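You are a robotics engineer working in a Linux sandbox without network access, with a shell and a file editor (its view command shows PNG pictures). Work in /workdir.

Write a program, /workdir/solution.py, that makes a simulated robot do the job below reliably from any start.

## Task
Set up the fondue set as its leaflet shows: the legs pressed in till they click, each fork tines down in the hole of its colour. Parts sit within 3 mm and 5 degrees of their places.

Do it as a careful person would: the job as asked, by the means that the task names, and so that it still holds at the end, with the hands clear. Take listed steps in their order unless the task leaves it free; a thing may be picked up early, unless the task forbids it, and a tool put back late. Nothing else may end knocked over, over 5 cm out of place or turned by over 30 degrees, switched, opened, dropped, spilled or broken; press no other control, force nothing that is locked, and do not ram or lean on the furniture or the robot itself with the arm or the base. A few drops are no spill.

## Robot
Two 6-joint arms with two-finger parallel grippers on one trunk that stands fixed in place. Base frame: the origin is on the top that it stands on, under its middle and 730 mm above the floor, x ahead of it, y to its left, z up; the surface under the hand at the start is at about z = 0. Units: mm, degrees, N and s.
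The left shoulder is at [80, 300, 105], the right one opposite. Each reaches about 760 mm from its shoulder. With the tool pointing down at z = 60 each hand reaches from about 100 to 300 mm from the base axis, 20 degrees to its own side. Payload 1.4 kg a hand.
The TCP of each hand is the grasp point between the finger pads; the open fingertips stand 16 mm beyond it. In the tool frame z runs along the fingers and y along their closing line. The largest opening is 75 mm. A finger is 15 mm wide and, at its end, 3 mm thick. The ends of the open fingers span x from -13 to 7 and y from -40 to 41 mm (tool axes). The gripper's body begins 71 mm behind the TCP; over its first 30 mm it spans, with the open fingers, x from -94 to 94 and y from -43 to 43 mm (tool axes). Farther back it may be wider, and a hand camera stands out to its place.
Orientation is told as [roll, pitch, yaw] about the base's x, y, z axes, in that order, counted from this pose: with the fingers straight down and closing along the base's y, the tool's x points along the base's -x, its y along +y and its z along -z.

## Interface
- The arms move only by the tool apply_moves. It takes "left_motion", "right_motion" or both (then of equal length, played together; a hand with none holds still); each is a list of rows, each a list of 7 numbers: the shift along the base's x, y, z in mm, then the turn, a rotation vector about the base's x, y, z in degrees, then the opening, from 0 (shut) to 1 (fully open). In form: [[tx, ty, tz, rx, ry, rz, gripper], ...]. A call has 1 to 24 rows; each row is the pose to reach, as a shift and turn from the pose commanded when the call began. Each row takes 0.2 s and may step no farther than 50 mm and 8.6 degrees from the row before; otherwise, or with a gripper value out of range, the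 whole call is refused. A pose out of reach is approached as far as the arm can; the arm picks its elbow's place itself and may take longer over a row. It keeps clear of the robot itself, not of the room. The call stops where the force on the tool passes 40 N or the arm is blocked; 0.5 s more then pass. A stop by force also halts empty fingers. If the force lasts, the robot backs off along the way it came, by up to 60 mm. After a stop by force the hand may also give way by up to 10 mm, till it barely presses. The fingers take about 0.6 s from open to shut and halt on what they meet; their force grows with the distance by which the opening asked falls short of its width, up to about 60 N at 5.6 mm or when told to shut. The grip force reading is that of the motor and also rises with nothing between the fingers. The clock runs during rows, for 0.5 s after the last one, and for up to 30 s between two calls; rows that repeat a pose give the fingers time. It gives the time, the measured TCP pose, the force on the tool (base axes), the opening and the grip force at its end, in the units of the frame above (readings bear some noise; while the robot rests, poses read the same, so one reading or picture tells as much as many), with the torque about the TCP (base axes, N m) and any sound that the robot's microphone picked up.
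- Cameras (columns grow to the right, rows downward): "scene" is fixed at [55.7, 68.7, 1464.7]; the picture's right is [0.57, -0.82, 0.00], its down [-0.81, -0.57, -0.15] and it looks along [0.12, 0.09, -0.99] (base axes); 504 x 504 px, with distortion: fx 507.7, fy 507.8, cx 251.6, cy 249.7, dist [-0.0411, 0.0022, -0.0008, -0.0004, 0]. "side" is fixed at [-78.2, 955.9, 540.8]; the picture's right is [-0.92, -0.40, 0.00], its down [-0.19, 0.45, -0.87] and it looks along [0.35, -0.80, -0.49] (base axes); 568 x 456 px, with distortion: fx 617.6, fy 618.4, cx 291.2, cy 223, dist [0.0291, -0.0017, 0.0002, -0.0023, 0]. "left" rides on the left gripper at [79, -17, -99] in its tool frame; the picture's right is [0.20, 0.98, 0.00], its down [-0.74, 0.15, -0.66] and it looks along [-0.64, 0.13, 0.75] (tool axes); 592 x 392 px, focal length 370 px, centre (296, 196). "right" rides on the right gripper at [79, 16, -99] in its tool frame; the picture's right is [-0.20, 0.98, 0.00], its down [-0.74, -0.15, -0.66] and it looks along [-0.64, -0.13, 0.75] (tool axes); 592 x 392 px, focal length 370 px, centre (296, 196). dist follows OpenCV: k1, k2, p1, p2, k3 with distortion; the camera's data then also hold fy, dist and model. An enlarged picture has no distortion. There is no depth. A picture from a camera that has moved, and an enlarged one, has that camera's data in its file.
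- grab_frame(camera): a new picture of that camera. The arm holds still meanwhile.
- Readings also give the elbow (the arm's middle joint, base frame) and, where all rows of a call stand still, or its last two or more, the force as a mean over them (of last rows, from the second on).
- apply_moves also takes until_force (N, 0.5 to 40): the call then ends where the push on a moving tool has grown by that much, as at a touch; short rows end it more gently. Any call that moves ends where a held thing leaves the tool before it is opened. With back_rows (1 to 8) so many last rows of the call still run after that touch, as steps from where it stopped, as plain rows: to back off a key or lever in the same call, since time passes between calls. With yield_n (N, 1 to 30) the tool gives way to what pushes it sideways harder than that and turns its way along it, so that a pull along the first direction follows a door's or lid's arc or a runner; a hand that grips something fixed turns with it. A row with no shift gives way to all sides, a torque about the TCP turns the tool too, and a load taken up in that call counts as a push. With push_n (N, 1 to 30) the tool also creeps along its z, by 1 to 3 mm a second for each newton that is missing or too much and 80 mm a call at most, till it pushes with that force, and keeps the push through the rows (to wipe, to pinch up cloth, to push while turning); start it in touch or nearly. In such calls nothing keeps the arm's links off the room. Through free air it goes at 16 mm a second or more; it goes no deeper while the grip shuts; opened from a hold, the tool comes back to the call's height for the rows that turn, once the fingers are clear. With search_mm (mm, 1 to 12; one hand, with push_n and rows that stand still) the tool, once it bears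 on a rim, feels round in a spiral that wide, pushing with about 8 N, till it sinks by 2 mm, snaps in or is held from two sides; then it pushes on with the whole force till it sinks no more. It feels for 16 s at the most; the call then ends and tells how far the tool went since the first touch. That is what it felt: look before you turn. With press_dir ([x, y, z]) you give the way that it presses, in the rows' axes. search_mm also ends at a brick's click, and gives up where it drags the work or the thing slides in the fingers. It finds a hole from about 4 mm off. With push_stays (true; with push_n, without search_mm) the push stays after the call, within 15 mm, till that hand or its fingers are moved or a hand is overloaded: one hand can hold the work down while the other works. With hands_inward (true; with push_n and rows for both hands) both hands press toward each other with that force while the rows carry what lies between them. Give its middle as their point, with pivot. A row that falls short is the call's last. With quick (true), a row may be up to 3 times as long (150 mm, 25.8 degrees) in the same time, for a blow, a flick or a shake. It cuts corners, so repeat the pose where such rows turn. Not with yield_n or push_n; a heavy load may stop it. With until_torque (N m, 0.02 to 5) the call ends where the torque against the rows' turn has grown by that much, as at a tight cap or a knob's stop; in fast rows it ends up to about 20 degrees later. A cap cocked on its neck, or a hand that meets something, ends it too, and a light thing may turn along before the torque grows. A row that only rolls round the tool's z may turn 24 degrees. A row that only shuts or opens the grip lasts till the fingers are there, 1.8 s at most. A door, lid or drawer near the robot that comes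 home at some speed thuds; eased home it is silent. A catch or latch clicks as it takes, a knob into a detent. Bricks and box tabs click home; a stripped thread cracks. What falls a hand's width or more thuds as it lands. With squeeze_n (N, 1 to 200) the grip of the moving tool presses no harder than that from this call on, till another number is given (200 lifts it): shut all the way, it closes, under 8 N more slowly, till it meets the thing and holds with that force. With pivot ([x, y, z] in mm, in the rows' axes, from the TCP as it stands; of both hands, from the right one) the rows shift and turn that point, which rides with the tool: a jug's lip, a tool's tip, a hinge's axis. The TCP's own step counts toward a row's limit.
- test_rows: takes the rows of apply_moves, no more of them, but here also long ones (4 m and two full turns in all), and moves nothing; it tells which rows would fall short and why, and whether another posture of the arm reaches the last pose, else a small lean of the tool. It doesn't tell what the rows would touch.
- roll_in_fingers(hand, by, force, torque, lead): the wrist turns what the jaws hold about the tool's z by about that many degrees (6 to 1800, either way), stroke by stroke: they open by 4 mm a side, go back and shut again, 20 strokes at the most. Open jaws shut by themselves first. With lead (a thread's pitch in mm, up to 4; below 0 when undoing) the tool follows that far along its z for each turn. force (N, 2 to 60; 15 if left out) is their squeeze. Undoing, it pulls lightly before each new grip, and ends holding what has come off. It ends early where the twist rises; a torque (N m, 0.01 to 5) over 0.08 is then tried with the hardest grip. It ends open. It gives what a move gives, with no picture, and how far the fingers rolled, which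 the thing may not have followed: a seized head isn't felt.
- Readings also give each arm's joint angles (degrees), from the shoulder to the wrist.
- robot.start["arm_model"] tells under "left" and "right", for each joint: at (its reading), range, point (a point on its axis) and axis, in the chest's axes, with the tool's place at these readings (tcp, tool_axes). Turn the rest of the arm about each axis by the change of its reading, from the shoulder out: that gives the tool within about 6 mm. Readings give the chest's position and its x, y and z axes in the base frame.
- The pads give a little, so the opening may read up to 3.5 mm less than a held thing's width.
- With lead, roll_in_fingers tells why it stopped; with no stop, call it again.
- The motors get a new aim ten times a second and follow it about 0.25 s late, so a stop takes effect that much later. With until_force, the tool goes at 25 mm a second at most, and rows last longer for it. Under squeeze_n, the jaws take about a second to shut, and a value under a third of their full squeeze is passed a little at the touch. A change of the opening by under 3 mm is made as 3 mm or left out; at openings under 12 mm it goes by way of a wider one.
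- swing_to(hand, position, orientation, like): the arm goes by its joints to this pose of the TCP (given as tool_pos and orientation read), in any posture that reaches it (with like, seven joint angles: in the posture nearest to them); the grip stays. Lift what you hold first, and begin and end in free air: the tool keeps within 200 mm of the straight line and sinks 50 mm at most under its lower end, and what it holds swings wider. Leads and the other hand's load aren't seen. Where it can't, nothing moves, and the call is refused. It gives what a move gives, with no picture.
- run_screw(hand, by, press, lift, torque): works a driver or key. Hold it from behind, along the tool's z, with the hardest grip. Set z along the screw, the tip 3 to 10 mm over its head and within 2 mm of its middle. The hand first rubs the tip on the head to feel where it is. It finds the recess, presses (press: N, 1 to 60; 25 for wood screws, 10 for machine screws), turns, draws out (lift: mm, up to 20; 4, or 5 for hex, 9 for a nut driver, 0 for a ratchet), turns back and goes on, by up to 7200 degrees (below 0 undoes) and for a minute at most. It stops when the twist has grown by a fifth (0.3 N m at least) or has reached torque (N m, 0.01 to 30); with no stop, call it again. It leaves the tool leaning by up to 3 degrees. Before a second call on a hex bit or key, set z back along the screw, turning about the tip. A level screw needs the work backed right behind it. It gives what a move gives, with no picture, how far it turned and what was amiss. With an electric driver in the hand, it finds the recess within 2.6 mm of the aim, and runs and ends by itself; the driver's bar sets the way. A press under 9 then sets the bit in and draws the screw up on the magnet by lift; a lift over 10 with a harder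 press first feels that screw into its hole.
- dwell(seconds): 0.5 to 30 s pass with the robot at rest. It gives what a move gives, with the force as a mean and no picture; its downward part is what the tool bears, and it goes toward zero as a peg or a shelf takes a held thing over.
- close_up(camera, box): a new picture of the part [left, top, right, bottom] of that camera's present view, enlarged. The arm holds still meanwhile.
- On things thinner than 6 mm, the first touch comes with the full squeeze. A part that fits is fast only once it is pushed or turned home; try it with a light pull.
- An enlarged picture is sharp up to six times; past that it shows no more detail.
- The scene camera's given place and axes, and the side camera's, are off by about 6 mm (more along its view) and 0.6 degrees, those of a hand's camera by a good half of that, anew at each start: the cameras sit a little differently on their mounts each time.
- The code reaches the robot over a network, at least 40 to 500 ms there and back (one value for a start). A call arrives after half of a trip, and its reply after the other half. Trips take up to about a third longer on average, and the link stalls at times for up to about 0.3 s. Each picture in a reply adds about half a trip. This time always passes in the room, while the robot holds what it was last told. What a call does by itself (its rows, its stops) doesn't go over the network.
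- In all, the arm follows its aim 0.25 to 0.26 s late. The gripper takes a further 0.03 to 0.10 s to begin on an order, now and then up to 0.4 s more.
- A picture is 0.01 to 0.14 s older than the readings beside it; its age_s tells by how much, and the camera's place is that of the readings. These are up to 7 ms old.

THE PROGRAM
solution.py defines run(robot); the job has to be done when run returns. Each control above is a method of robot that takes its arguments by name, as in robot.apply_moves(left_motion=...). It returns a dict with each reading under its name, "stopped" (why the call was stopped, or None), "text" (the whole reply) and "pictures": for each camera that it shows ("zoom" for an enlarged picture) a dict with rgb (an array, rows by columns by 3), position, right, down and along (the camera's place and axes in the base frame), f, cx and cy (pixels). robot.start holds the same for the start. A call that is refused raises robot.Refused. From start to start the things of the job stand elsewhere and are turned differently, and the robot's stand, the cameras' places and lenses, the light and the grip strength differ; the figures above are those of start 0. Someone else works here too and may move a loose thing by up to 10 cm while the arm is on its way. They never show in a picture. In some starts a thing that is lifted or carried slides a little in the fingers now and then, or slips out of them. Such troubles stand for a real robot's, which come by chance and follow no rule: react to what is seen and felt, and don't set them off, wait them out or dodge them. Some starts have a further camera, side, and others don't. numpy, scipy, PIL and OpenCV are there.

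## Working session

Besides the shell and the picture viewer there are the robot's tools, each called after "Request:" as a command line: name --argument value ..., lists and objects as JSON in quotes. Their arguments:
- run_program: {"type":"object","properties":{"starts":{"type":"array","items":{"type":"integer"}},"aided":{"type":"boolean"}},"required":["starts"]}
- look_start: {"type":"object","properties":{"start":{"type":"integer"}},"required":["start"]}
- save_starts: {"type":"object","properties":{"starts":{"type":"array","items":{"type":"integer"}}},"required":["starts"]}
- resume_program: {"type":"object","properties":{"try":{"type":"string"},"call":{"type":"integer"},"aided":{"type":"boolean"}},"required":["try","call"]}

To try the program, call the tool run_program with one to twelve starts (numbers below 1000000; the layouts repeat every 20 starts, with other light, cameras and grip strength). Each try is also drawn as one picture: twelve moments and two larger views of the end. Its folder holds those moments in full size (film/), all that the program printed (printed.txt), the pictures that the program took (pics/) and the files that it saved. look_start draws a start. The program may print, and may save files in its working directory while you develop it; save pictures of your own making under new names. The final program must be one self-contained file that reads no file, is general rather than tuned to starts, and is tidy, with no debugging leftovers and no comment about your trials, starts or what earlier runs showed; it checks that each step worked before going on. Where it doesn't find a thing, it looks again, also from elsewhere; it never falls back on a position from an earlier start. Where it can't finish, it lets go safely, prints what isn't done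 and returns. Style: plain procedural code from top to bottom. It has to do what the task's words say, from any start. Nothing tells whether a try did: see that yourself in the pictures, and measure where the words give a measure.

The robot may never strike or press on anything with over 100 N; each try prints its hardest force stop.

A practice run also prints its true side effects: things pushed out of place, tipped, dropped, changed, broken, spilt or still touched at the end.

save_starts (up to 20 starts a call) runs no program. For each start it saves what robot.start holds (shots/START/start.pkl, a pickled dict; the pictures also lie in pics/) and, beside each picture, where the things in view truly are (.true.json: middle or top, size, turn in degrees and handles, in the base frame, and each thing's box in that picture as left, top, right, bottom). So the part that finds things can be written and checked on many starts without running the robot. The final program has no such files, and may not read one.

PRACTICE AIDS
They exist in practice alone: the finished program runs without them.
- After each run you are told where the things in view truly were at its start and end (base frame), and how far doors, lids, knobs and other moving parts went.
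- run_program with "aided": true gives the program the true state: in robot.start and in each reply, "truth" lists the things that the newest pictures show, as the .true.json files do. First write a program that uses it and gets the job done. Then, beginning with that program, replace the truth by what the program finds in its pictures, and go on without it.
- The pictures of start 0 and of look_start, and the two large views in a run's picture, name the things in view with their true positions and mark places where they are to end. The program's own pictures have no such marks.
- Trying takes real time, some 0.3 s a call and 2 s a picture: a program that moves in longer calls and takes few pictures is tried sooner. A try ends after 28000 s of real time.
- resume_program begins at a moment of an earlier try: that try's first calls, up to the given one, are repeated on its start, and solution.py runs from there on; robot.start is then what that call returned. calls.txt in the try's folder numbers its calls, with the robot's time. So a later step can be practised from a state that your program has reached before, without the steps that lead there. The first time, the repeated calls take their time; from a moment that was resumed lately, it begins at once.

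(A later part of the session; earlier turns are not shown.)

```bash
cd /workdir && wc -l src/*.py && cat mk.sh && ls runs | tail -8
```

```text
  293 src/a_core.py
  255 src/b_vision.py
  140 src/c_parts.py
  206 src/d_plan.py
  251 src/e_look.py
  228 src/f_find.py
  253 src/g_steps.py
  101 src/h_job.py
   45 src/z_dev.py
 1772 total
#!/bin/bash
cd /workdir; cat src/[a-x]_*.py "$@" src/z_dev.py > solution.py && python3 -m py_compile solution.py && wc -l solution.py
python3 chk.py
025_start120
025_start121
026_start104
026_start114
026_start117
026_start121
026_start122
026_start123
```

```bash
cd /workdir && cat src/a_core.py
```

```text
from functools import partial
from itertools import product

import cv2
import numpy as np
from scipy.ndimage import map_coordinates
from scipy.optimize import least_squares
from scipy.spatial.transform import Rotation

# ------------------------------------------------------------------ geometry

DOWN = np.diag([-1.0, 1.0, -1.0, 1.0])
UP = np.array([0.0, 0.0, 1.0])


class Failed(Exception):
    """A step did not work; the message says why."""


def frame(place=(0, 0, 0), turn=(0, 0, 0)):
    """Pose(s) from a place and a rotation vector in degrees."""
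    place, turn = np.broadcast_arrays(np.asarray(place, float), np.asarray(turn, float))
    pose = np.tile(np.eye(4), place.shape[:-1] + (1, 1))
    pose[..., :3, :3] = Rotation.from_rotvec(turn.reshape(-1, 3) * np.pi / 180).as_matrix().reshape(turn.shape + (3,))
    pose[..., :3, 3] = place
    return pose


def about(axis, degrees):
    """Rotation(s) about the x, y or z axis."""
    return frame(turn=np.multiply.outer(degrees, np.eye(3)['xyz'.index(axis)]))


def tilt(yaw, pitch=0, roll=0):
    """The tool pointing down, leant forward by `pitch` and turned by `yaw`."""
    return about('z', yaw) @ about('y', -np.asarray(pitch)) @ about('x', roll) @ DOWN


def nudge(six):
    return frame(six[..., :3], six[..., 3:])


def six_of(pose):
    turn = Rotation.from_matrix(pose[..., :3, :3]).as_rotvec(degrees=True)
    return np.concatenate([pose[..., :3, 3], turn], -1)


def inverse(pose):
    return np.linalg.inv(pose)


def carry(pose, points):
    """Points moved by a pose, or by each of several poses."""
    return np.asarray(points, float) @ np.swapaxes(pose[..., :3, :3], -1, -2) + pose[..., None, :3, 3]


def raised(pose, height):
    return frame([0, 0, height]) @ pose


def length(vectors):
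    return np.linalg.norm(vectors, axis=-1)


def unit(vectors):
    return vectors / (length(vectors)[..., None] + 1e-12)


def heading(vector):
    return np.degrees(np.arctan2(vector[1], vector[0]))


def angle(a, b):
    return np.degrees(np.arccos(np.clip((unit(a) * unit(b)).sum(-1), -1, 1)))


def swung(pose, axis, direction):
    """The pose turned the shortest way, about its origin, till one of its axes has that direction."""
    turn = unit(np.cross(pose[:3, axis], direction)) * angle(pose[:3, axis], direction)
    return frame(pose[:3, 3], turn) @ frame(-pose[:3, 3]) @ pose


def circle(radius, z=0.0, count=16):
    a = np.linspace(0, 2 * np.pi, count, endpoint=False)
    return np.stack([radius * np.cos(a), radius * np.sin(a), np.full(count, float(z))], 1)


def grid(*axes):
    return np.stack(np.meshgrid(*axes, indexing='ij'), -1).reshape(-1, len(axes)).astype(float)


# ------------------------------------------------------------------ the arm's model

JOINTS = [0, 1, 3, 4, 5, 6]
# What is calibrated, with its expected size: joint zeros, the arm's mount, the camera's mount.
FIT_SPREAD = np.array([2, 1, 1, 4, 4, 4, 12, 12, 8, 0.6, 0.6, 0.01, 3, 3, 5, 0.3, 0.3, 0.3])


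def read_tool(reply, hand):
    turn = Rotation.from_euler('xyz', reply[hand + '_orientation'], degrees=True).as_rotvec(degrees=True)
    return frame(reply[hand + '_tool_pos'], turn) @ DOWN


def read_camera(picture):
    axes = np.array([picture['right'], picture['down'], picture['along']]).T
    return frame(picture['position'], Rotation.from_matrix(axes).as_rotvec(degrees=True))


def describe_arm(robot, hand):
    """Link lengths, limits and present state of one arm."""
    model = robot.start['arm_model'][hand]
    chest = np.array(robot.start['chest position'])
    points, axes = np.array(model['point'])[JOINTS] + chest, np.array(model['axis'])[JOINTS]
    angles = np.array(model['at'])[JOINTS]
    wrist = points[5] + axes[5] * (axes[5] @ (points[4] - points[5]))
    forearm = points[3] - points[2]
    tool = read_tool(robot.start, hand)
    camera = inverse(tool) @ read_camera(robot.start['pictures'][hand])
    camera[:3, 3] = [79, 16.4 * np.sign(camera[1, 3]), -100.3]
    crank, limits = angle(forearm, UP) - angles[1] - angles[2], np.array(model['range'], float)[JOINTS]
    limits[2, 0] = max(limits[2, 0], 6 - crank)
    return {
        'robot': robot, 'hand': hand, 'sign': np.sign(axes[0, 2]),
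        'foot': np.array([*points[0, :2], 0]), 'shoulder': (length((points[1] - points[0])[:2]), points[1, 2]),
        'links': (length(points[2] - points[1]), length(forearm), length(wrist - points[3])),
        'crank': crank, 'limits': limits, 'wrist': np.array(model['tool_axes']) @ (wrist - chest - model['tcp']),
        'camera': camera, 'fit': np.zeros(len(FIT_SPREAD)),
        'command': tool, 'reading': tool, 'reply': robot.start, 'opening': 75.0, 'holds': None, 'held': None,
        'seen': None, 'lifted': tool, 'slid': False, 'lost': False, 'clicked': False}


def link_points(arm, q):
    """Shoulder, elbow and the two wrist joints for joint angles q."""
    azimuth = np.radians(arm['sign'] * q[..., 0])
    slopes = np.radians([q[..., 1], q[..., 1] + q[..., 2] + arm['crank'], q[..., 1:4].sum(-1)])
    radius, z = (np.full(azimuth.shape, v) for v in arm['shoulder'])
    points = []
    for link, slope in zip((0, *arm['links']), (0, *slopes)):
        radius, z = radius + link * np.sin(slope), z + link * np.cos(slope)
        points.append(arm['foot'] + np.stack([radius * np.cos(azimuth), radius * np.sin(azimuth), z], -1))
    return np.stack(points, -2)


def forward(arm, q):
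    sign = arm['sign']
    return (frame(link_points(arm, q)[..., 3, :]) @ about('z', sign * q[..., 0]) @ about('y', q[..., 1:4].sum(-1) - 180)
            @ about('x', sign * (90 - q[..., 4])) @ about('z', -sign * q[..., 5]) @ DOWN @ frame(-arm['wrist']))


def backward(arm, tool):
    """Joint angles for tool pose(s); the elbow's angle is out of range where it can't reach."""
    upper, fore, short = arm['links']
    wrist = carry(tool, [arm['wrist']])[..., 0, :] - arm['foot']
    azimuth = np.degrees(np.arctan2(wrist[..., 1], wrist[..., 0]))
    rest = (about('z', -azimuth) @ tool @ DOWN)[..., :3, :3]
    pitch = np.arctan2(rest[..., 0, 2], rest[..., 2, 2])
    swing = np.degrees(np.arcsin(np.clip(rest[..., 1, 2], -1, 1)))
    roll = np.degrees(np.arctan2(rest[..., 1, 0], rest[..., 1, 1]))
    out = length(wrist[..., :2]) + short * np.sin(pitch) - arm['shoulder'][0]
    high = wrist[..., 2] + short * np.cos(pitch) - arm['shoulder'][1]
    cosine = (out ** 2 + high ** 2 - upper ** 2 - fore ** 2) / (2 * upper * fore)
    bend = np.arccos(np.clip(cosine, -1, 1))
    lean = np.degrees(np.arctan2(out, high) - np.arctan2(fore * np.sin(bend), upper + fore * np.cos(bend)))
    elbow = np.degrees(bend) - arm['crank']
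    sign = arm['sign']
    return np.stack([sign * azimuth, lean, elbow, np.degrees(pitch) + 180 - lean - elbow,
                     90 + sign * swing, -sign * roll], -1)


def mount(arm, fit):
    return frame(arm['foot']) @ nudge(fit[6:12]) @ frame(-arm['foot'])


def true_tool(arm, q, fit=None):
    """Where the tool truly is when the motors read q."""
    fit = arm['fit'] if fit is None else fit
    return mount(arm, fit) @ forward(arm, q + fit[:6])


def hand_camera(arm, fit=None):
    """The hand camera's true pose in the tool's frame."""
    return arm['camera'] @ nudge((arm['fit'] if fit is None else fit)[12:])


def motor_angles(arm, tool):
    return backward(arm, inverse(mount(arm, arm['fit'])) @ tool) - arm['fit'][:6]


def joint_room(arm, q):
    """Degrees left to the nearest joint limit."""
    return np.minimum(q - arm['limits'][:, 0], arm['limits'][:, 1] - q).min(-1)


def angles_now(arm):
    return backward(arm, arm['reading'])


def tool_now(arm):
    return true_tool(arm, angles_now(arm))


def width_now(arm):
    return arm['reply'][arm['hand'] + '_width']


def tool_aim(arm):
    return true_tool(arm, backward(arm, arm['command']))


def held_up(arm):
    """How far the hand is held above its command, which tells how hard it presses."""
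    return (tool_now(arm) - tool_aim(arm))[2, 3]


# ------------------------------------------------------------------ moving

def play(arm, angles):
    """Send the arm through these motor angles, one a row."""
    hand, poses = arm['hand'], forward(arm, np.array(angles))
    for first in range(0, len(poses), 24):
        part = poses[first:first + 24]
        turns = six_of(part @ inverse(arm['command']))[:, 3:]
        rows = np.c_[part[:, :3, 3] - arm['command'][:3, 3], turns, np.full(len(part), arm['opening'] / 75)]
        try:
            reply = arm['robot'].apply_moves(**{hand + '_motion': rows.tolist()})
        except arm['robot'].Refused as why:
            raise Failed(f'a move was refused ({why})')
        arm.update(reply=reply, reading=read_tool(reply, hand), command=part[-1])
        note('play', hand, len(part), reply['clock'], 'at', tool_now(arm)[:3, 3], 'lag', arm['reading'][:3, 3] - part[-1][:3, 3], 'F', reply[hand + '_contact_force'], 'w', reply[hand + '_width'], reply[hand + '_grasp_force'], extra(reply))  # dbg
        arm['clicked'] |= any(word in str(reply.get('heard')) for word in ('snap', 'click'))
        stopped = reply['stopped'] or 'out of reach' in reply['text']
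        if stopped:
            arm['command'] = arm['reading']
        if arm['holds'] and arm['opening'] == 0 and width_now(arm) < PARTS[arm['holds']]['width'] * 0.4:
            name, arm['holds'], arm['lost'] = arm['holds'], None, True
            raise Failed(f'the {name} slipped out of the fingers')
        if stopped:
            raise Failed('the arm was stopped on its way')


def paced(arm, dense, speed):
    """Rows along a dense list of motor angles: about `speed` mm a row at most, easing in and out."""
    poses = forward(arm, dense)
    steps = six_of(inverse(poses[:-1]) @ poses[1:])
    joint_steps = np.abs(np.diff(dense, axis=0)).max(1)
    cost = np.max([length(steps[:, :3]) / speed, length(steps[:, 3:]) / 6.5, joint_steps / 9], 0)
    cost = np.r_[0, np.cumsum(cost + 1e-9)]
    count = int(cost[-1] * 1.15) + 2
    rate = np.minimum(np.minimum(np.arange(1, count + 1), np.arange(count, 0, -1)) / 2, 1)
    marks = np.cumsum(rate) / rate.sum() * cost[-1]
    return np.stack([np.interp(marks, cost, joint) for joint in dense.T], 1)


def straight(start, end, count=24):
    """Poses along a straight line."""
    share = np.linspace(0, 1, count)[:, None]
    return start @ nudge(share * six_of(inverse(start) @ end))


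def glide(arm, tool, speed):
    """Move the tool along a straight line."""
    dense = motor_angles(arm, straight(tool_aim(arm), tool))
    if joint_room(arm, dense[1:]).min() < min(0.3, joint_room(arm, dense[0]) - 0.1):
        raise Failed('a straight move is out of reach')
    play(arm, paced(arm, dense, speed))


def above(arm, tool, most):
    """The tool pose raised by `most`, or by as much of that as the arm can reach."""
    poses = frame(np.outer(np.linspace(0, most, 13), UP)) @ tool
    return poses[np.flatnonzero(joint_room(arm, motor_angles(arm, poses)) > 0.6).max(initial=0)]


def rebase(arm):
    """In free air: count most of the gap between command and reading as lasting, so that the next move makes up for it."""
    gap = six_of(inverse(arm['command']) @ arm['reading'])
    arm['command'] = arm['command'] @ nudge(gap * (1 - 0.4 / max(length(gap[:3]), 1)))


def rise(arm):
    """Lift the hand straight up, clear of what it may touch, as far as it gets."""
    try:
        glide(arm, above(arm, tool_now(arm), np.clip(270 - tool_now(arm)[2, 3], 0, 55)), 10)
    except Failed:
        if arm['lost']:
            raise
    rebase(arm)


def set_opening(arm, opening):
    arm['opening'] = float(opening)
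    play(arm, [backward(arm, arm['command'])] * 2)
    return width_now(arm)
```

```bash
cd /workdir && cat src/b_vision.py src/c_parts.py
```

```text
# ------------------------------------------------------------------ pictures

def make_view(picture, pose, fingers=()):
    """A picture with its camera's true pose; `fingers` are convex sets of points that hide a part of it."""
    view = {'rgb': cv2.GaussianBlur(picture['rgb'].astype(np.float32), (0, 0), 0.7), 'pose': pose, 'slopes': {},
            'f': np.array([picture['f'], picture.get('fy', picture['f'])]), 'solids': [],
            'centre': np.array([picture['cx'], picture['cy']]), 'dist': picture.get('dist'),
            'clear': np.zeros(picture['rgb'].shape[:2], np.uint8)}
    view['clear'][3:-3, 3:-3] = 1
    for points in fingers:
        local = carry(inverse(pose), points)
        pixels = np.clip(to_pixels(view, local[local[:, 2] > 5]), -20000, 20000)
        cv2.fillConvexPoly(view['clear'], cv2.convexHull(pixels.astype(np.int32)), 0)
    return view


def to_pixels(view, local):
    flat = local[..., :2] / np.maximum(local[..., 2:], 1)
    if view['dist'] is not None:
        k1, k2, p1, p2, k3 = view['dist']
        x, y, r2 = flat[..., 0], flat[..., 1], np.minimum((flat ** 2).sum(-1), 2)
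        flat = flat * (1 + k1 * r2 + k2 * r2 ** 2 + k3 * r2 ** 3)[..., None] + np.stack(
            [2 * p1 * x * y + p2 * (r2 + 2 * x * x), p1 * (r2 + 2 * y * y) + 2 * p2 * x * y], -1)
    return view['centre'] + view['f'] * flat


def project(view, points, pose=np.eye(4)):
    return to_pixels(view, carry(inverse(view['pose']) @ pose, points))


def pick_pixels(image, pixels):
    x = np.clip(np.rint(pixels[..., 0]), 0, image.shape[1] - 1).astype(int)
    y = np.clip(np.rint(pixels[..., 1]), 0, image.shape[0] - 1).astype(int)
    return image[y, x]


def pixels_per_mm(view, place):
    return view['f'][0] / max(length(place - view['pose'][:3, 3]), 1)


# An outline is a table with a row for each edge point: place, tangent, outward direction, and the
# colour by which its inside exceeds its outside (ANY: just some change of colour).
ANY, LIGHT, DARK = np.zeros(3), np.ones(3) / 3 ** 0.5, -np.ones(3) / 3 ** 0.5
BLUE, GREEN, YELLOW, RED = unit(np.array([[-1, -0.2, 0.7], [-1, 0.3, -0.3], [0.4, 0.3, -1], [0.3, -1, -0.7]]))


def round_edge(radius, z, tint, count=40, at=(0, 0), inward=False):
    out = circle(1, 0, count)
    return np.c_[out * radius + [*at, z], np.cross(UP, out), -out if inward else out, np.tile(tint, (count, 1))]


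def straight_edge(a, b, out, tint, count=12):
    a, b = np.array(a, float), np.array(b, float)
    return np.c_[np.linspace(a, b, count), np.tile([*unit(b - a), *out, *tint], (count, 1))]


def rounded_edge(a, b, out, radius, eye, tint, count):
    """One side of the silhouette of a rounded bar from a to b."""
    a, b = np.array(a, float), np.array(b, float)
    normal = unit(np.cross(b - a, eye - (a + b) / 2))
    normal *= np.sign(normal @ out)
    return straight_edge(a + normal * radius, b + normal * radius, normal, tint, count)


def half(edge, eye, near):
    """The part of a round edge that faces the eye, or that faces away."""
    facing = (edge[:, 6:9] * unit((eye - edge[:, :3]) * [1, 1, 0])).sum(1)
    return edge[facing > 0.1] if near else edge[facing < -0.1]


def can_edge(radius, low, high, eye, tint, counts=(40, 4), ends=(-1, 1)):
    """The silhouette of a cylinder round the z axis: its two sides and the arcs of its ends."""
    if length(eye[:2]) < radius * 1.5:
        return round_edge(radius, high if eye[2] > high else low, tint, counts[0])
    spread = np.degrees(np.arccos(radius / length(eye[:2])))
    rows = [straight_edge(out * radius + UP * (low + 2.5), out * radius + UP * (high - 2.5), out, tint, counts[1])
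            for out in about('z', heading(eye) + np.array([spread, -spread]))[:, :3, 0]]
    for end in ends:
        z = high if end > 0 else low
        rows.append(half(round_edge(radius, z, tint, counts[0]), eye, (eye[2] - z) * end < 0))
        rows[-1][:, 8] = end
    return np.vstack(rows)


def in_sight(solids, eyes, points, slack=-0.8):
    """Whether nothing solid lies between the points and the eyes."""
    rays = eyes - points
    steps = np.minimum(np.cumsum(np.linspace(1.5, 6, 70)), length(rays)[..., None] - 25)
    return gaps_to(solids, points[..., None, :] + unit(rays)[..., None, :] * steps[..., None], 10.0).min(-1) > slack


def visible_edges(view, thing, pose):
    eye = view['pose'][:3, 3]
    edges = thing['shape'](carry(inverse(pose), [eye])[0])
    return edges[in_sight(view['solids'] + put_at(pose, thing['solids']), eye, carry(pose, edges[:, :3]))]


def edge_on(view, thing, pose):
    """Whether a flat thing is seen so nearly from its side that any straight edge would pass for it."""
    return thing.get('flat', False) and angle(pose[:3, 2], (view['pose'] - pose)[:3, 3]) > 64


def drawn(view, edges, poses):
    """An outline's pixels, tangents and outward normals in a view."""
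    pixels = project(view, edges[:, :3], poses)
    along, out = (project(view, edges[:, :3] + 0.1 * edges[:, k:k + 3], poses) - pixels for k in (3, 6))
    along = unit(along)
    normals = along[..., ::-1] * [1, -1]
    return pixels, along, normals * np.where((normals * out).sum(-1) < 0, -1, 1)[..., None]


def edge_slopes(view, blur):
    """The picture's edges, from -127 to 127; those that an earlier picture from the same place also shows count little."""
    if blur not in view['slopes']:
        soft = cv2.GaussianBlur(np.log(view['rgb'] + 25), (0, 0), blur)
        slopes = -np.stack(np.gradient(soft, axis=(1, 0)), -1) * (blur + 0.7)
        size = partial(np.linalg.norm, axis=(2, 3), keepdims=True)
        slopes /= size(slopes) + 0.035
        if 'earlier' in view:
            slopes *= np.clip(size(slopes - edge_slopes(view['earlier'], blur) / np.float32(127)) / (size(slopes) + 0.1) * 1.5, 0.4, 1)
        view['slopes'][blur] = np.int8(np.rint(slopes * 127))
    return view['slopes'][blur]


def best_match(view, edges, poses, step):
    """How well an outline matches the picture's edges (0 to 1) at each of some poses about `step` mm apart."""
    blur = max(round(1.2 * step * pixels_per_mm(view, poses[:, :3, 3].mean(0))) / 2, 0.5)
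    plain, scores = length(edges[:, 9:]) == 0, []
    for part in np.array_split(poses, len(poses) // 1000 + 1):
        pixels, along, normals = drawn(view, edges, part)
        slopes = pick_pixels(edge_slopes(view, blur), pixels) / 127
        across, lengthwise = (slopes[..., 0] * v[..., :1] + slopes[..., 1] * v[..., 1:] for v in (normals, along))
        fits = np.where(plain, length(across), (across * edges[:, 9:]).sum(-1) * 1.2) - length(lengthwise)
        seen = pick_pixels(view['clear'], pixels)
        scores.append(((np.maximum(fits, -0.2) * seen).sum(1), seen.sum(1)))
    sums, counts = np.concatenate(scores, 1)
    return sums / np.maximum(counts, max(0.8 * np.percentile(counts, 75), 20))


def coloured_share(view, thing, pose):
    """How much of a thing's outline has a strong colour just inside."""
    pixels, _, normals = drawn(view, visible_edges(view, thing, pose), pose)
    pixels = pixels - normals * 4 * pixels_per_mm(view, pose[:3, 3])
    red, _, blue = np.log(pick_pixels(view['rgb'], pixels)[pick_pixels(view['clear'], pixels) > 0] + 25).T
    return (np.abs(red - blue - 0.04) > 0.17).sum() / max(len(red), 1)


def search_pose(views, thing, guess, spread, axes):
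    """The best matching pose within `spread` (mm and degrees in `axes`) of a guess, found from coarse to fine."""
    random, spread, rest = np.random.default_rng(0), np.array(spread, float), inverse(axes) @ guess
    step = max(spread[:3].max() / 5, 1.2)
    sixes = random.uniform(-1, 1, (2500, 6)) * spread
    sixes[0], pose = 0, guess
    for share in (0.3, 0.18, 0.1, 0.05, 0):
        poses = axes @ nudge(sixes) @ rest
        scores = np.mean([best_match(view, visible_edges(view, thing, pose), poses, step) for view in views], 0)
        best, pose = sixes[np.argsort(-scores)[:25]], poses[scores.argmax()]
        sixes = np.clip(np.tile(best, (24, 1)) + random.normal(0, share, (600, 6)) * spread, -spread, spread)
        sixes[:25], step = best, max(step * 0.65, 0.7)
    if thing.get('coloured'):
        scores *= min(2 * max(coloured_share(view, thing, pose) for view in views), 1)
    return pose, scores.max()


def nearest_edges(view, edges, pixels, normals, reach):
    """For each outline point the offset to the best edge along its normal, and whether there is one."""
    steps = np.arange(-reach - 1.5, reach + 1.51, 0.5)
    spots = pixels[:, None] + normals[:, None] * steps[:, None]
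    colours = np.stack([map_coordinates(view['rgb'][..., c], [spots[..., 1], spots[..., 0]], order=1, mode='nearest')
                        for c in range(3)], -1)
    change, tints = colours[:, :-2] - colours[:, 2:], edges[:, None, 9:]
    strength = np.where(length(tints) == 0, length(change), (change * tints).sum(-1))
    before, here, after, steps = strength[:, :-2], strength[:, 1:-1], strength[:, 2:], steps[2:-2]
    peaks = (here >= before) & (here > after) & (here > 4)
    best = np.argmax(peaks * np.sqrt(np.abs(here)) * np.exp(-(steps / reach) ** 2), 1)
    before, here, after, found = (v[np.arange(len(edges)), best] for v in (before, here, after, peaks))
    return steps[best] + 0.25 * np.clip((before - after) / (before - 2 * here + after - 1e-9), -1, 1), found


def fit_outline(views, thing, guess, spread, reach=3.0, axes=None, start=None):
    """Fit a thing's outline to the edges in some views.

    `spread` is how far the pose may be from `guess` (mm and degrees in `axes`, else in its own), `reach`
    how far off the outline may be at `start` (mm). Returns the pose, the share of visible points that
    lie on an edge, and how well the pictures fix each of the six numbers, as an information matrix."""
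    spread, axes = np.maximum(np.array(spread, float), 1e-3), guess if axes is None else axes
    rest = inverse(axes) @ guess
    six = np.zeros(6) if start is None else six_of(inverse(axes) @ start @ inverse(rest))
    trials = np.vstack([np.zeros(6), np.eye(6) * 0.02])
    outlines = [visible_edges(view, thing, axes @ nudge(six) @ rest) for view in views]
    for share in (1, 0.7, 0.5, 0.35, 0.25, 0.18, 0.1):
        rows, gaps, scales, visible, pose = [], [], [], 0, axes @ nudge(six) @ rest
        for view, edges in zip(views, outlines):
            pixels, _, normals = drawn(view, edges, pose)
            seen = pick_pixels(view['clear'], pixels) > 0
            edges, pixels, normals, visible = edges[seen], pixels[seen], normals[seen], visible + seen.sum()
            scale = pixels_per_mm(view, pose[:3, 3])
            span = round(max(reach * share * scale, 1.5) * 2) / 2
            offsets, found = nearest_edges(view, edges, pixels, normals, span)
            moved = project(view, edges[found, :3], axes @ nudge(six + trials) @ rest)
            rows.append(((moved[1:] - moved[0]) * normals[found]).sum(-1).T / 0.02)
            gaps.append(offsets[found])
            scales.append(np.full(found.sum(), max(span / 4, 0.12 * scale)))
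        scales = np.concatenate(scales)
        rows, gaps, step = np.vstack(rows) / scales[:, None], np.concatenate(gaps) / scales, np.zeros(6)
        for width in (3, 2, 1.5, 1, 1, 1):
            weights = 0.3 / (1 + ((gaps - rows @ step) / width) ** 2) ** 2
            information = rows.T @ (rows * weights[:, None])
            step = np.linalg.solve(information + np.diag(spread ** -2), rows.T @ (weights * gaps) - six / spread ** 2)
        six = six + step
    quality = (np.abs(gaps - rows @ step) < 1.7).sum() / max(visible, 25)
    pose = axes @ nudge(six) @ rest
    mark('fit', [(v.get('id'), drawn(v, e, pose)[0], pick_pixels(v['clear'], drawn(v, e, pose)[0]), drawn(v, e, guess)[0], getattr(thing['shape'], '__name__', 'fork_shape'), quality, v['pose'], pose) for v, e in zip(views, outlines)])  # dbg
    return pose, quality, information


def outline_length(view, thing, pose):
    """A measure of how many pixels of a thing's outline lie on edges."""
    edges = visible_edges(view, thing, pose)
    pixels, _, normals = drawn(view, edges, pose)
    offsets, found = nearest_edges(view, edges, pixels, normals, 2)
    stretch = length(project(view, edges[:, :3] + edges[:, 3:6], pose) - pixels)
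    return (stretch * found * pick_pixels(view['clear'], pixels) / (1 + offsets ** 2)).sum() + 1


def take_picture(robot, camera, box=None):
    if box is None:
        return robot.grab_frame(camera=camera)['pictures'][camera]
    return robot.close_up(camera=camera, box=[int(v) for v in box])['pictures']['zoom']


def zoom_box(robot, camera, pose, points):
    """The part of a camera's picture that holds these points, or None if that is nearly all of it."""
    picture = robot.start['pictures'][camera]
    size = np.array(picture['rgb'].shape[1::-1])
    pixels = np.clip(project(make_view(picture, pose), points), 0, size)
    share = max((np.ptp(pixels, axis=0) / size).max(), 1 / 6)
    if share > 0.85:
        return None
    corner = np.clip((pixels.min(0) + pixels.max(0) - share * size) / 2, 0, size * (1 - share))
    return [*corner, *(corner + share * size)]


def hand_view(arm, points=None):
    """A picture from the hand's camera, enlarged round `points` if they are given."""
    robot, hand = arm['robot'], arm['hand']
    box = None if points is None else zoom_box(robot, hand, tool_now(arm) @ hand_camera(arm), points)
    picture = take_picture(robot, hand, box)
    arm['reading'] = read_camera(picture) @ inverse(arm['camera'])
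    tool = tool_now(arm)
    view = make_view(picture, tool @ hand_camera(arm), [carry(tool, part) for part in hand_hulls(width_now(arm))])
    view['id'] = DEV['n']  # dbg
    return dict(view, hand=hand, tool=tool, angles=angles_now(arm))


# ------------------------------------------------------------------ the set's parts
# Each part's frame has its origin in the middle of its foot and z up, as it stands in the finished set.
# The base's frame has its origin on the table, under the middle of the burner's seat.

BOARD_TOP = 10.0
SOCKETS = circle(58, 41.3, 3)
HOLES = {'red': 54, 'yellow': 18, 'green': -18, 'blue': -54}
HOLE_ROW, BLOCK_TOP, HOLE_DEPTH, HOLE_PLAY = -117.0, 80.0, 48.0, 2.4
TINTS = {'red': RED, 'yellow': YELLOW, 'green': GREEN, 'blue': BLUE}
FINGERTIP = np.array([1.5, 0, 16])


def solid(low, high, radius=0.0, half=(0, 0), at=(0, 0), hollow=-1e4, lean=0):
    """An upright cylinder, tube or box."""
    return frame([*at, 0], [0, lean, 0]), np.array(half, float), radius, hollow, low, high


def base_shape(eye):
    return np.vstack([round_edge(31.67, 34.4, LIGHT, 50)] + [round_edge(12.63, 41.3, LIGHT, 24, s[:2]) for s in SOCKETS]
                     + [round_edge(12.33, BLOCK_TOP, TINTS[c], 24, (x, HOLE_ROW)) for c, x in HOLES.items()])


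def cup_shape(eye):
    rim = [half(round_edge(26, 27.5, LIGHT), eye, True), round_edge(23.5, 27.8, LIGHT, inward=True)]
    return np.vstack([can_edge(26, 1.2, 27.5, eye, ANY, (40, 6))] + (rim if angle(eye - UP * 28, UP) < 75 else []))


def tin_shape(eye):
    top = [round_edge(18.4, 30, BLUE)]
    return np.vstack([can_edge(21.2, 1.4, 29.6, eye, ANY, (40, 6))] + (top if angle(eye - UP * 30, UP) < 75 else []))


def lid_shape(eye):
    dots = [round_edge(3.4, 16.8, LIGHT, 8, spot[:2]) for spot in circle(20, 0, 8)]
    return np.vstack([can_edge(29.6, 0.8, 15.6, eye, ANY), round_edge(8.05, 28.3, LIGHT, 16), *dots])


def leg_shape(eye):
    return np.vstack([can_edge(7.95, 0, 81, eye, DARK, (20, 20)), can_edge(3.3, 82, 92.7, eye, DARK, (12, 3), [1])])


def ring_shape(eye):
    return np.vstack([round_edge(54.1, 12, ANY, 60), round_edge(43.85, 12, ANY, 60), half(round_edge(54.1, 0, ANY, 40), eye, True)])


def pot_shape(eye):
    rim = round_edge(59.8, 62.3, RED, 80)
    handles = [rounded_edge([x * 10.7, y * 62, 51.4], [x * 10.7, y * 72.5, 51.4], [x, 0, 0], 5.75, eye, RED, 7)
               for x in (-1, 1) for y in (-1, 1)]
    handles += [rounded_edge([-10, y * 72.75, 51.4], [10, y * 72.75, 51.4], [0, y, 0], 5.75, eye, RED, 7) for y in (-1, 1)]
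    return np.vstack([round_edge(55.1, 62.5, RED, 80, inward=True), half(rim[np.abs(rim[:, 0]) > 20], eye, False), *handles])


def fork_shape(eye, tint):
    """The sides of the shaft, and the sides and ends of the handle, whose edges are rounded by 3 mm."""
    corners, sight = grid([-2, 2], [-3.2, 3.2], [0]), unit(eye * [1, 1, 0])
    across, rows = np.cross(UP, sight), []
    for out in (across, -across):
        side = corners[np.argmax(corners @ out)] + out * 3
        rows += [straight_edge(side + UP * 118, side + UP * 173, out, tint, 16),
                 straight_edge(out * 2 + UP * 26, out * 2 + UP * 105, out, ANY, 12)]
    for z, out in ((114.7, -UP), (175, UP)):
        ray = unit(eye - UP * z)
        end = UP * z - sight * (corners @ sight).max() * np.sign(ray @ out) + unit(out - ray * (ray @ out)) * 3
        rows.append(straight_edge(end - across * 2.5, end + across * 2.5, out, tint, 5))
    return np.vstack(rows)


def grasps(tip, pitches, yaws=(0,), cost=0.0):
    """Tool poses in a part's frame with the fingertips at `tip`, turned about its axis, each with a cost."""
    return [(about('z', yaw) @ frame(tip) @ tilt(0, pitch) @ frame(-FINGERTIP), cost + abs(pitch - pitches[0]) / 100)
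            for yaw in yaws for pitch in pitches]


def side_grasps(height, beyond, pitches):
    """Grasps for a part that has fallen over, with the fingertips `beyond` its axis."""
    return [grasp for pitch in pitches for sign in (1, -1) for grasp in grasps([sign * beyond, 0, height], [sign * pitch], cost=1.5)]


ROUND, TWO_WAYS = about('z', np.arange(0, 360, 10)), about('z', [0, 180])
LEANS = (5, 10, 15, 20, 25, 30, 0, -5, -10, -15, -20)
# width: across the grip; opening: to get round it; rise: straight up from where it lies; entry: straight down into its place;
# middle: the height on its axis about which it is looked for; rests: the ways it can lie, as lean and the middle's height;
# stand: how far its stand raises it; let_go: how far over its place it is let go; match: the least that shows it is there;
# within: how many mm and degrees it may be seen from its place, at the height `judged`;
# flip: where its foot is if a lying one is mistaken end for end.
KINDS = {
    'cup': dict(shape=cup_shape, solids=[solid(0, 28, 26, hollow=23.5), solid(0, 3.5, 25)], spins=ROUND,
                grasps=grasps([0, 0, 11], LEANS) + side_grasps(14, 6, (40, 50, 130, 140, 165)),
                width=52, opening=70, rise=45, entry=8, middle=18, rests=[(0, 18), (90, 26), (180, 10)], match=0.45,
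                flip=28),
    'tin': dict(shape=tin_shape, solids=[solid(0, 30, 21.2)], spins=ROUND,
                grasps=(grasps([0, 0, 22], LEANS) + grasps([0, 0, 26.5], (0, 5), cost=1)
                        + side_grasps(15, 6, (40, 50, 130, 140, 165))),
                width=43, opening=60, rise=45, entry=20, middle=20, rests=[(0, 20), (90, 21.5), (180, 10)], let_go=3.5,
                match=0.5, flip=30, coloured=True),
    'lid': dict(shape=lid_shape, solids=[solid(0, 16, 29.6), solid(15, 29, 8)], spins=ROUND, grasps=grasps([0, 0, 19], LEANS),
                width=16, opening=34, rise=45, entry=14, middle=15, rests=[(0, 15)], yaws=(0, 15, 30), match=0.52),
    'leg': dict(shape=leg_shape, solids=[solid(0, 81.5, 8), solid(81, 94, 3.3)], spins=ROUND,
                grasps=grasps([0, 0, 58], LEANS) + side_grasps(60, 4, (50, 60, 70, 90)),
                width=16, opening=34, rise=55, entry=14, middle=50, rests=[(0, 50), (90, 8)], stand=2, match=0.5, flip=94),
    'ring': dict(shape=ring_shape, solids=[solid(0, 12, 54, hollow=43)], spins=ROUND,
                 grasps=sum((grasps([0, y, 2 + abs(pitch) / 12], [pitch], cost=pitch / 150 if pitch > 0 else 1)
                             for y in (-48, 48) for pitch in (*range(10, 65, 5), 0, -10, -20)), []),
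                 width=12, opening=30, rise=45, entry=14, middle=12, rests=[(0, 12)], match=0.42, flat=True),
    'pot': dict(shape=pot_shape, spins=TWO_WAYS,
                solids=[solid(8, 62, 59, hollow=54.5), solid(0, 10, 40), solid(7, 14, 55),
                        *(solid(47, 55, half=(15, 10), at=(0, y)) for y in (-68, 68))],
                grasps=sum((grasps([0, y, 38], (15, 20, 25, 30, 35, 10, 5, 0), (-90, -70, -55, -45, -35, 35, 45, 55, 70, 90))
                            for y in (-56, 56)), []),
                width=6, opening=26, rise=50, entry=12, middle=60, rests=[(0, 60)], yaws=range(0, 180, 10), match=0.42,
                within=(2.7, 3.5)),
    **{f'{colour} fork': dict(
        shape=partial(fork_shape, tint=tint), solids=[solid(0, 112, 1.9), solid(112, 178, 3, half=(1.8, 3))], spins=TWO_WAYS,
        grasps=(grasps([7, 0, 140], (65, 70, 60, 55, 50, 75, 90)) + grasps([-7, 0, 144], (-90, -100, -110, -80), cost=0.2)
                + grasps([1, 0, 140], (65, 70, 60, 55, 75), cost=0.1) + grasps([-2, 0, 144], (-90, -100, -110), cost=0.2)),
        width=13, opening=28, rise=45, entry=49, middle=140, rests=[(90, 5)], stand=12, match=0.39,
        within=(3.5, 2.2), judged=89, flip=290, step=2, hue=unit(tint - tint.mean()))
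       for colour, tint in TINTS.items()}}

# The leaflet's steps in order: the part's kind and its place in the base's frame.
STEPS = {'cup': ('cup', [0, 0, 27.3]), 'tin': ('tin', [0, 0, 31.7]), 'lid': ('lid', [0, 0, 48.7]),
         **{f'leg {k + 1}': ('leg', [*SOCKETS[k, :2], 28]) for k in range(3)},
         'ring': ('ring', [0, 0, 110]), 'pot': ('pot', [0, 0, 115]),
         **{f'{colour} fork': (f'{colour} fork', [x, HOLE_ROW, BLOCK_TOP - HOLE_DEPTH]) for colour, x in HOLES.items()}}
PARTS = {name: dict(KINDS[kind], kind=kind.split()[-1], goal=frame(place)) for name, (kind, place) in STEPS.items()}

BASE = dict(shape=base_shape, middle=0, yaws=range(-60, 61, 5),
            solids=[solid(0, 27, half=(80, 115), at=(4, -25)), solid(0, 34.4, 31.7),
                    solid(0, BLOCK_TOP, half=(72, 16), at=(0, HOLE_ROW)), *(solid(0, 41.3, 12.7, at=s[:2]) for s in SOCKETS)])
TABLE = solid(-50, 0, half=(2000, 2000))
BOARD_MIDDLE, BOARD_HALF = np.array([-60, -25]), np.array([163, 330])
# Round the base: its work board, the leaflet that leans behind it, room for other things beside and behind them,
# and the unknown beyond the table.
SURROUNDINGS = [solid(-50, BOARD_TOP, half=BOARD_HALF, at=BOARD_MIDDLE),
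                solid(-20, 345, half=(40, 235), at=(165, -35), lean=36), solid(0, 190, half=(150, 900), at=(320, 0)),
                solid(0, 115, half=(250, 200), at=(0, 565)), solid(0, 115, half=(250, 200), at=(0, -600)),
                solid(0, 2000, half=(500, 500), at=(440, -1240)), solid(0, 2000, half=(500, 2000), at=(830, 0))]
```

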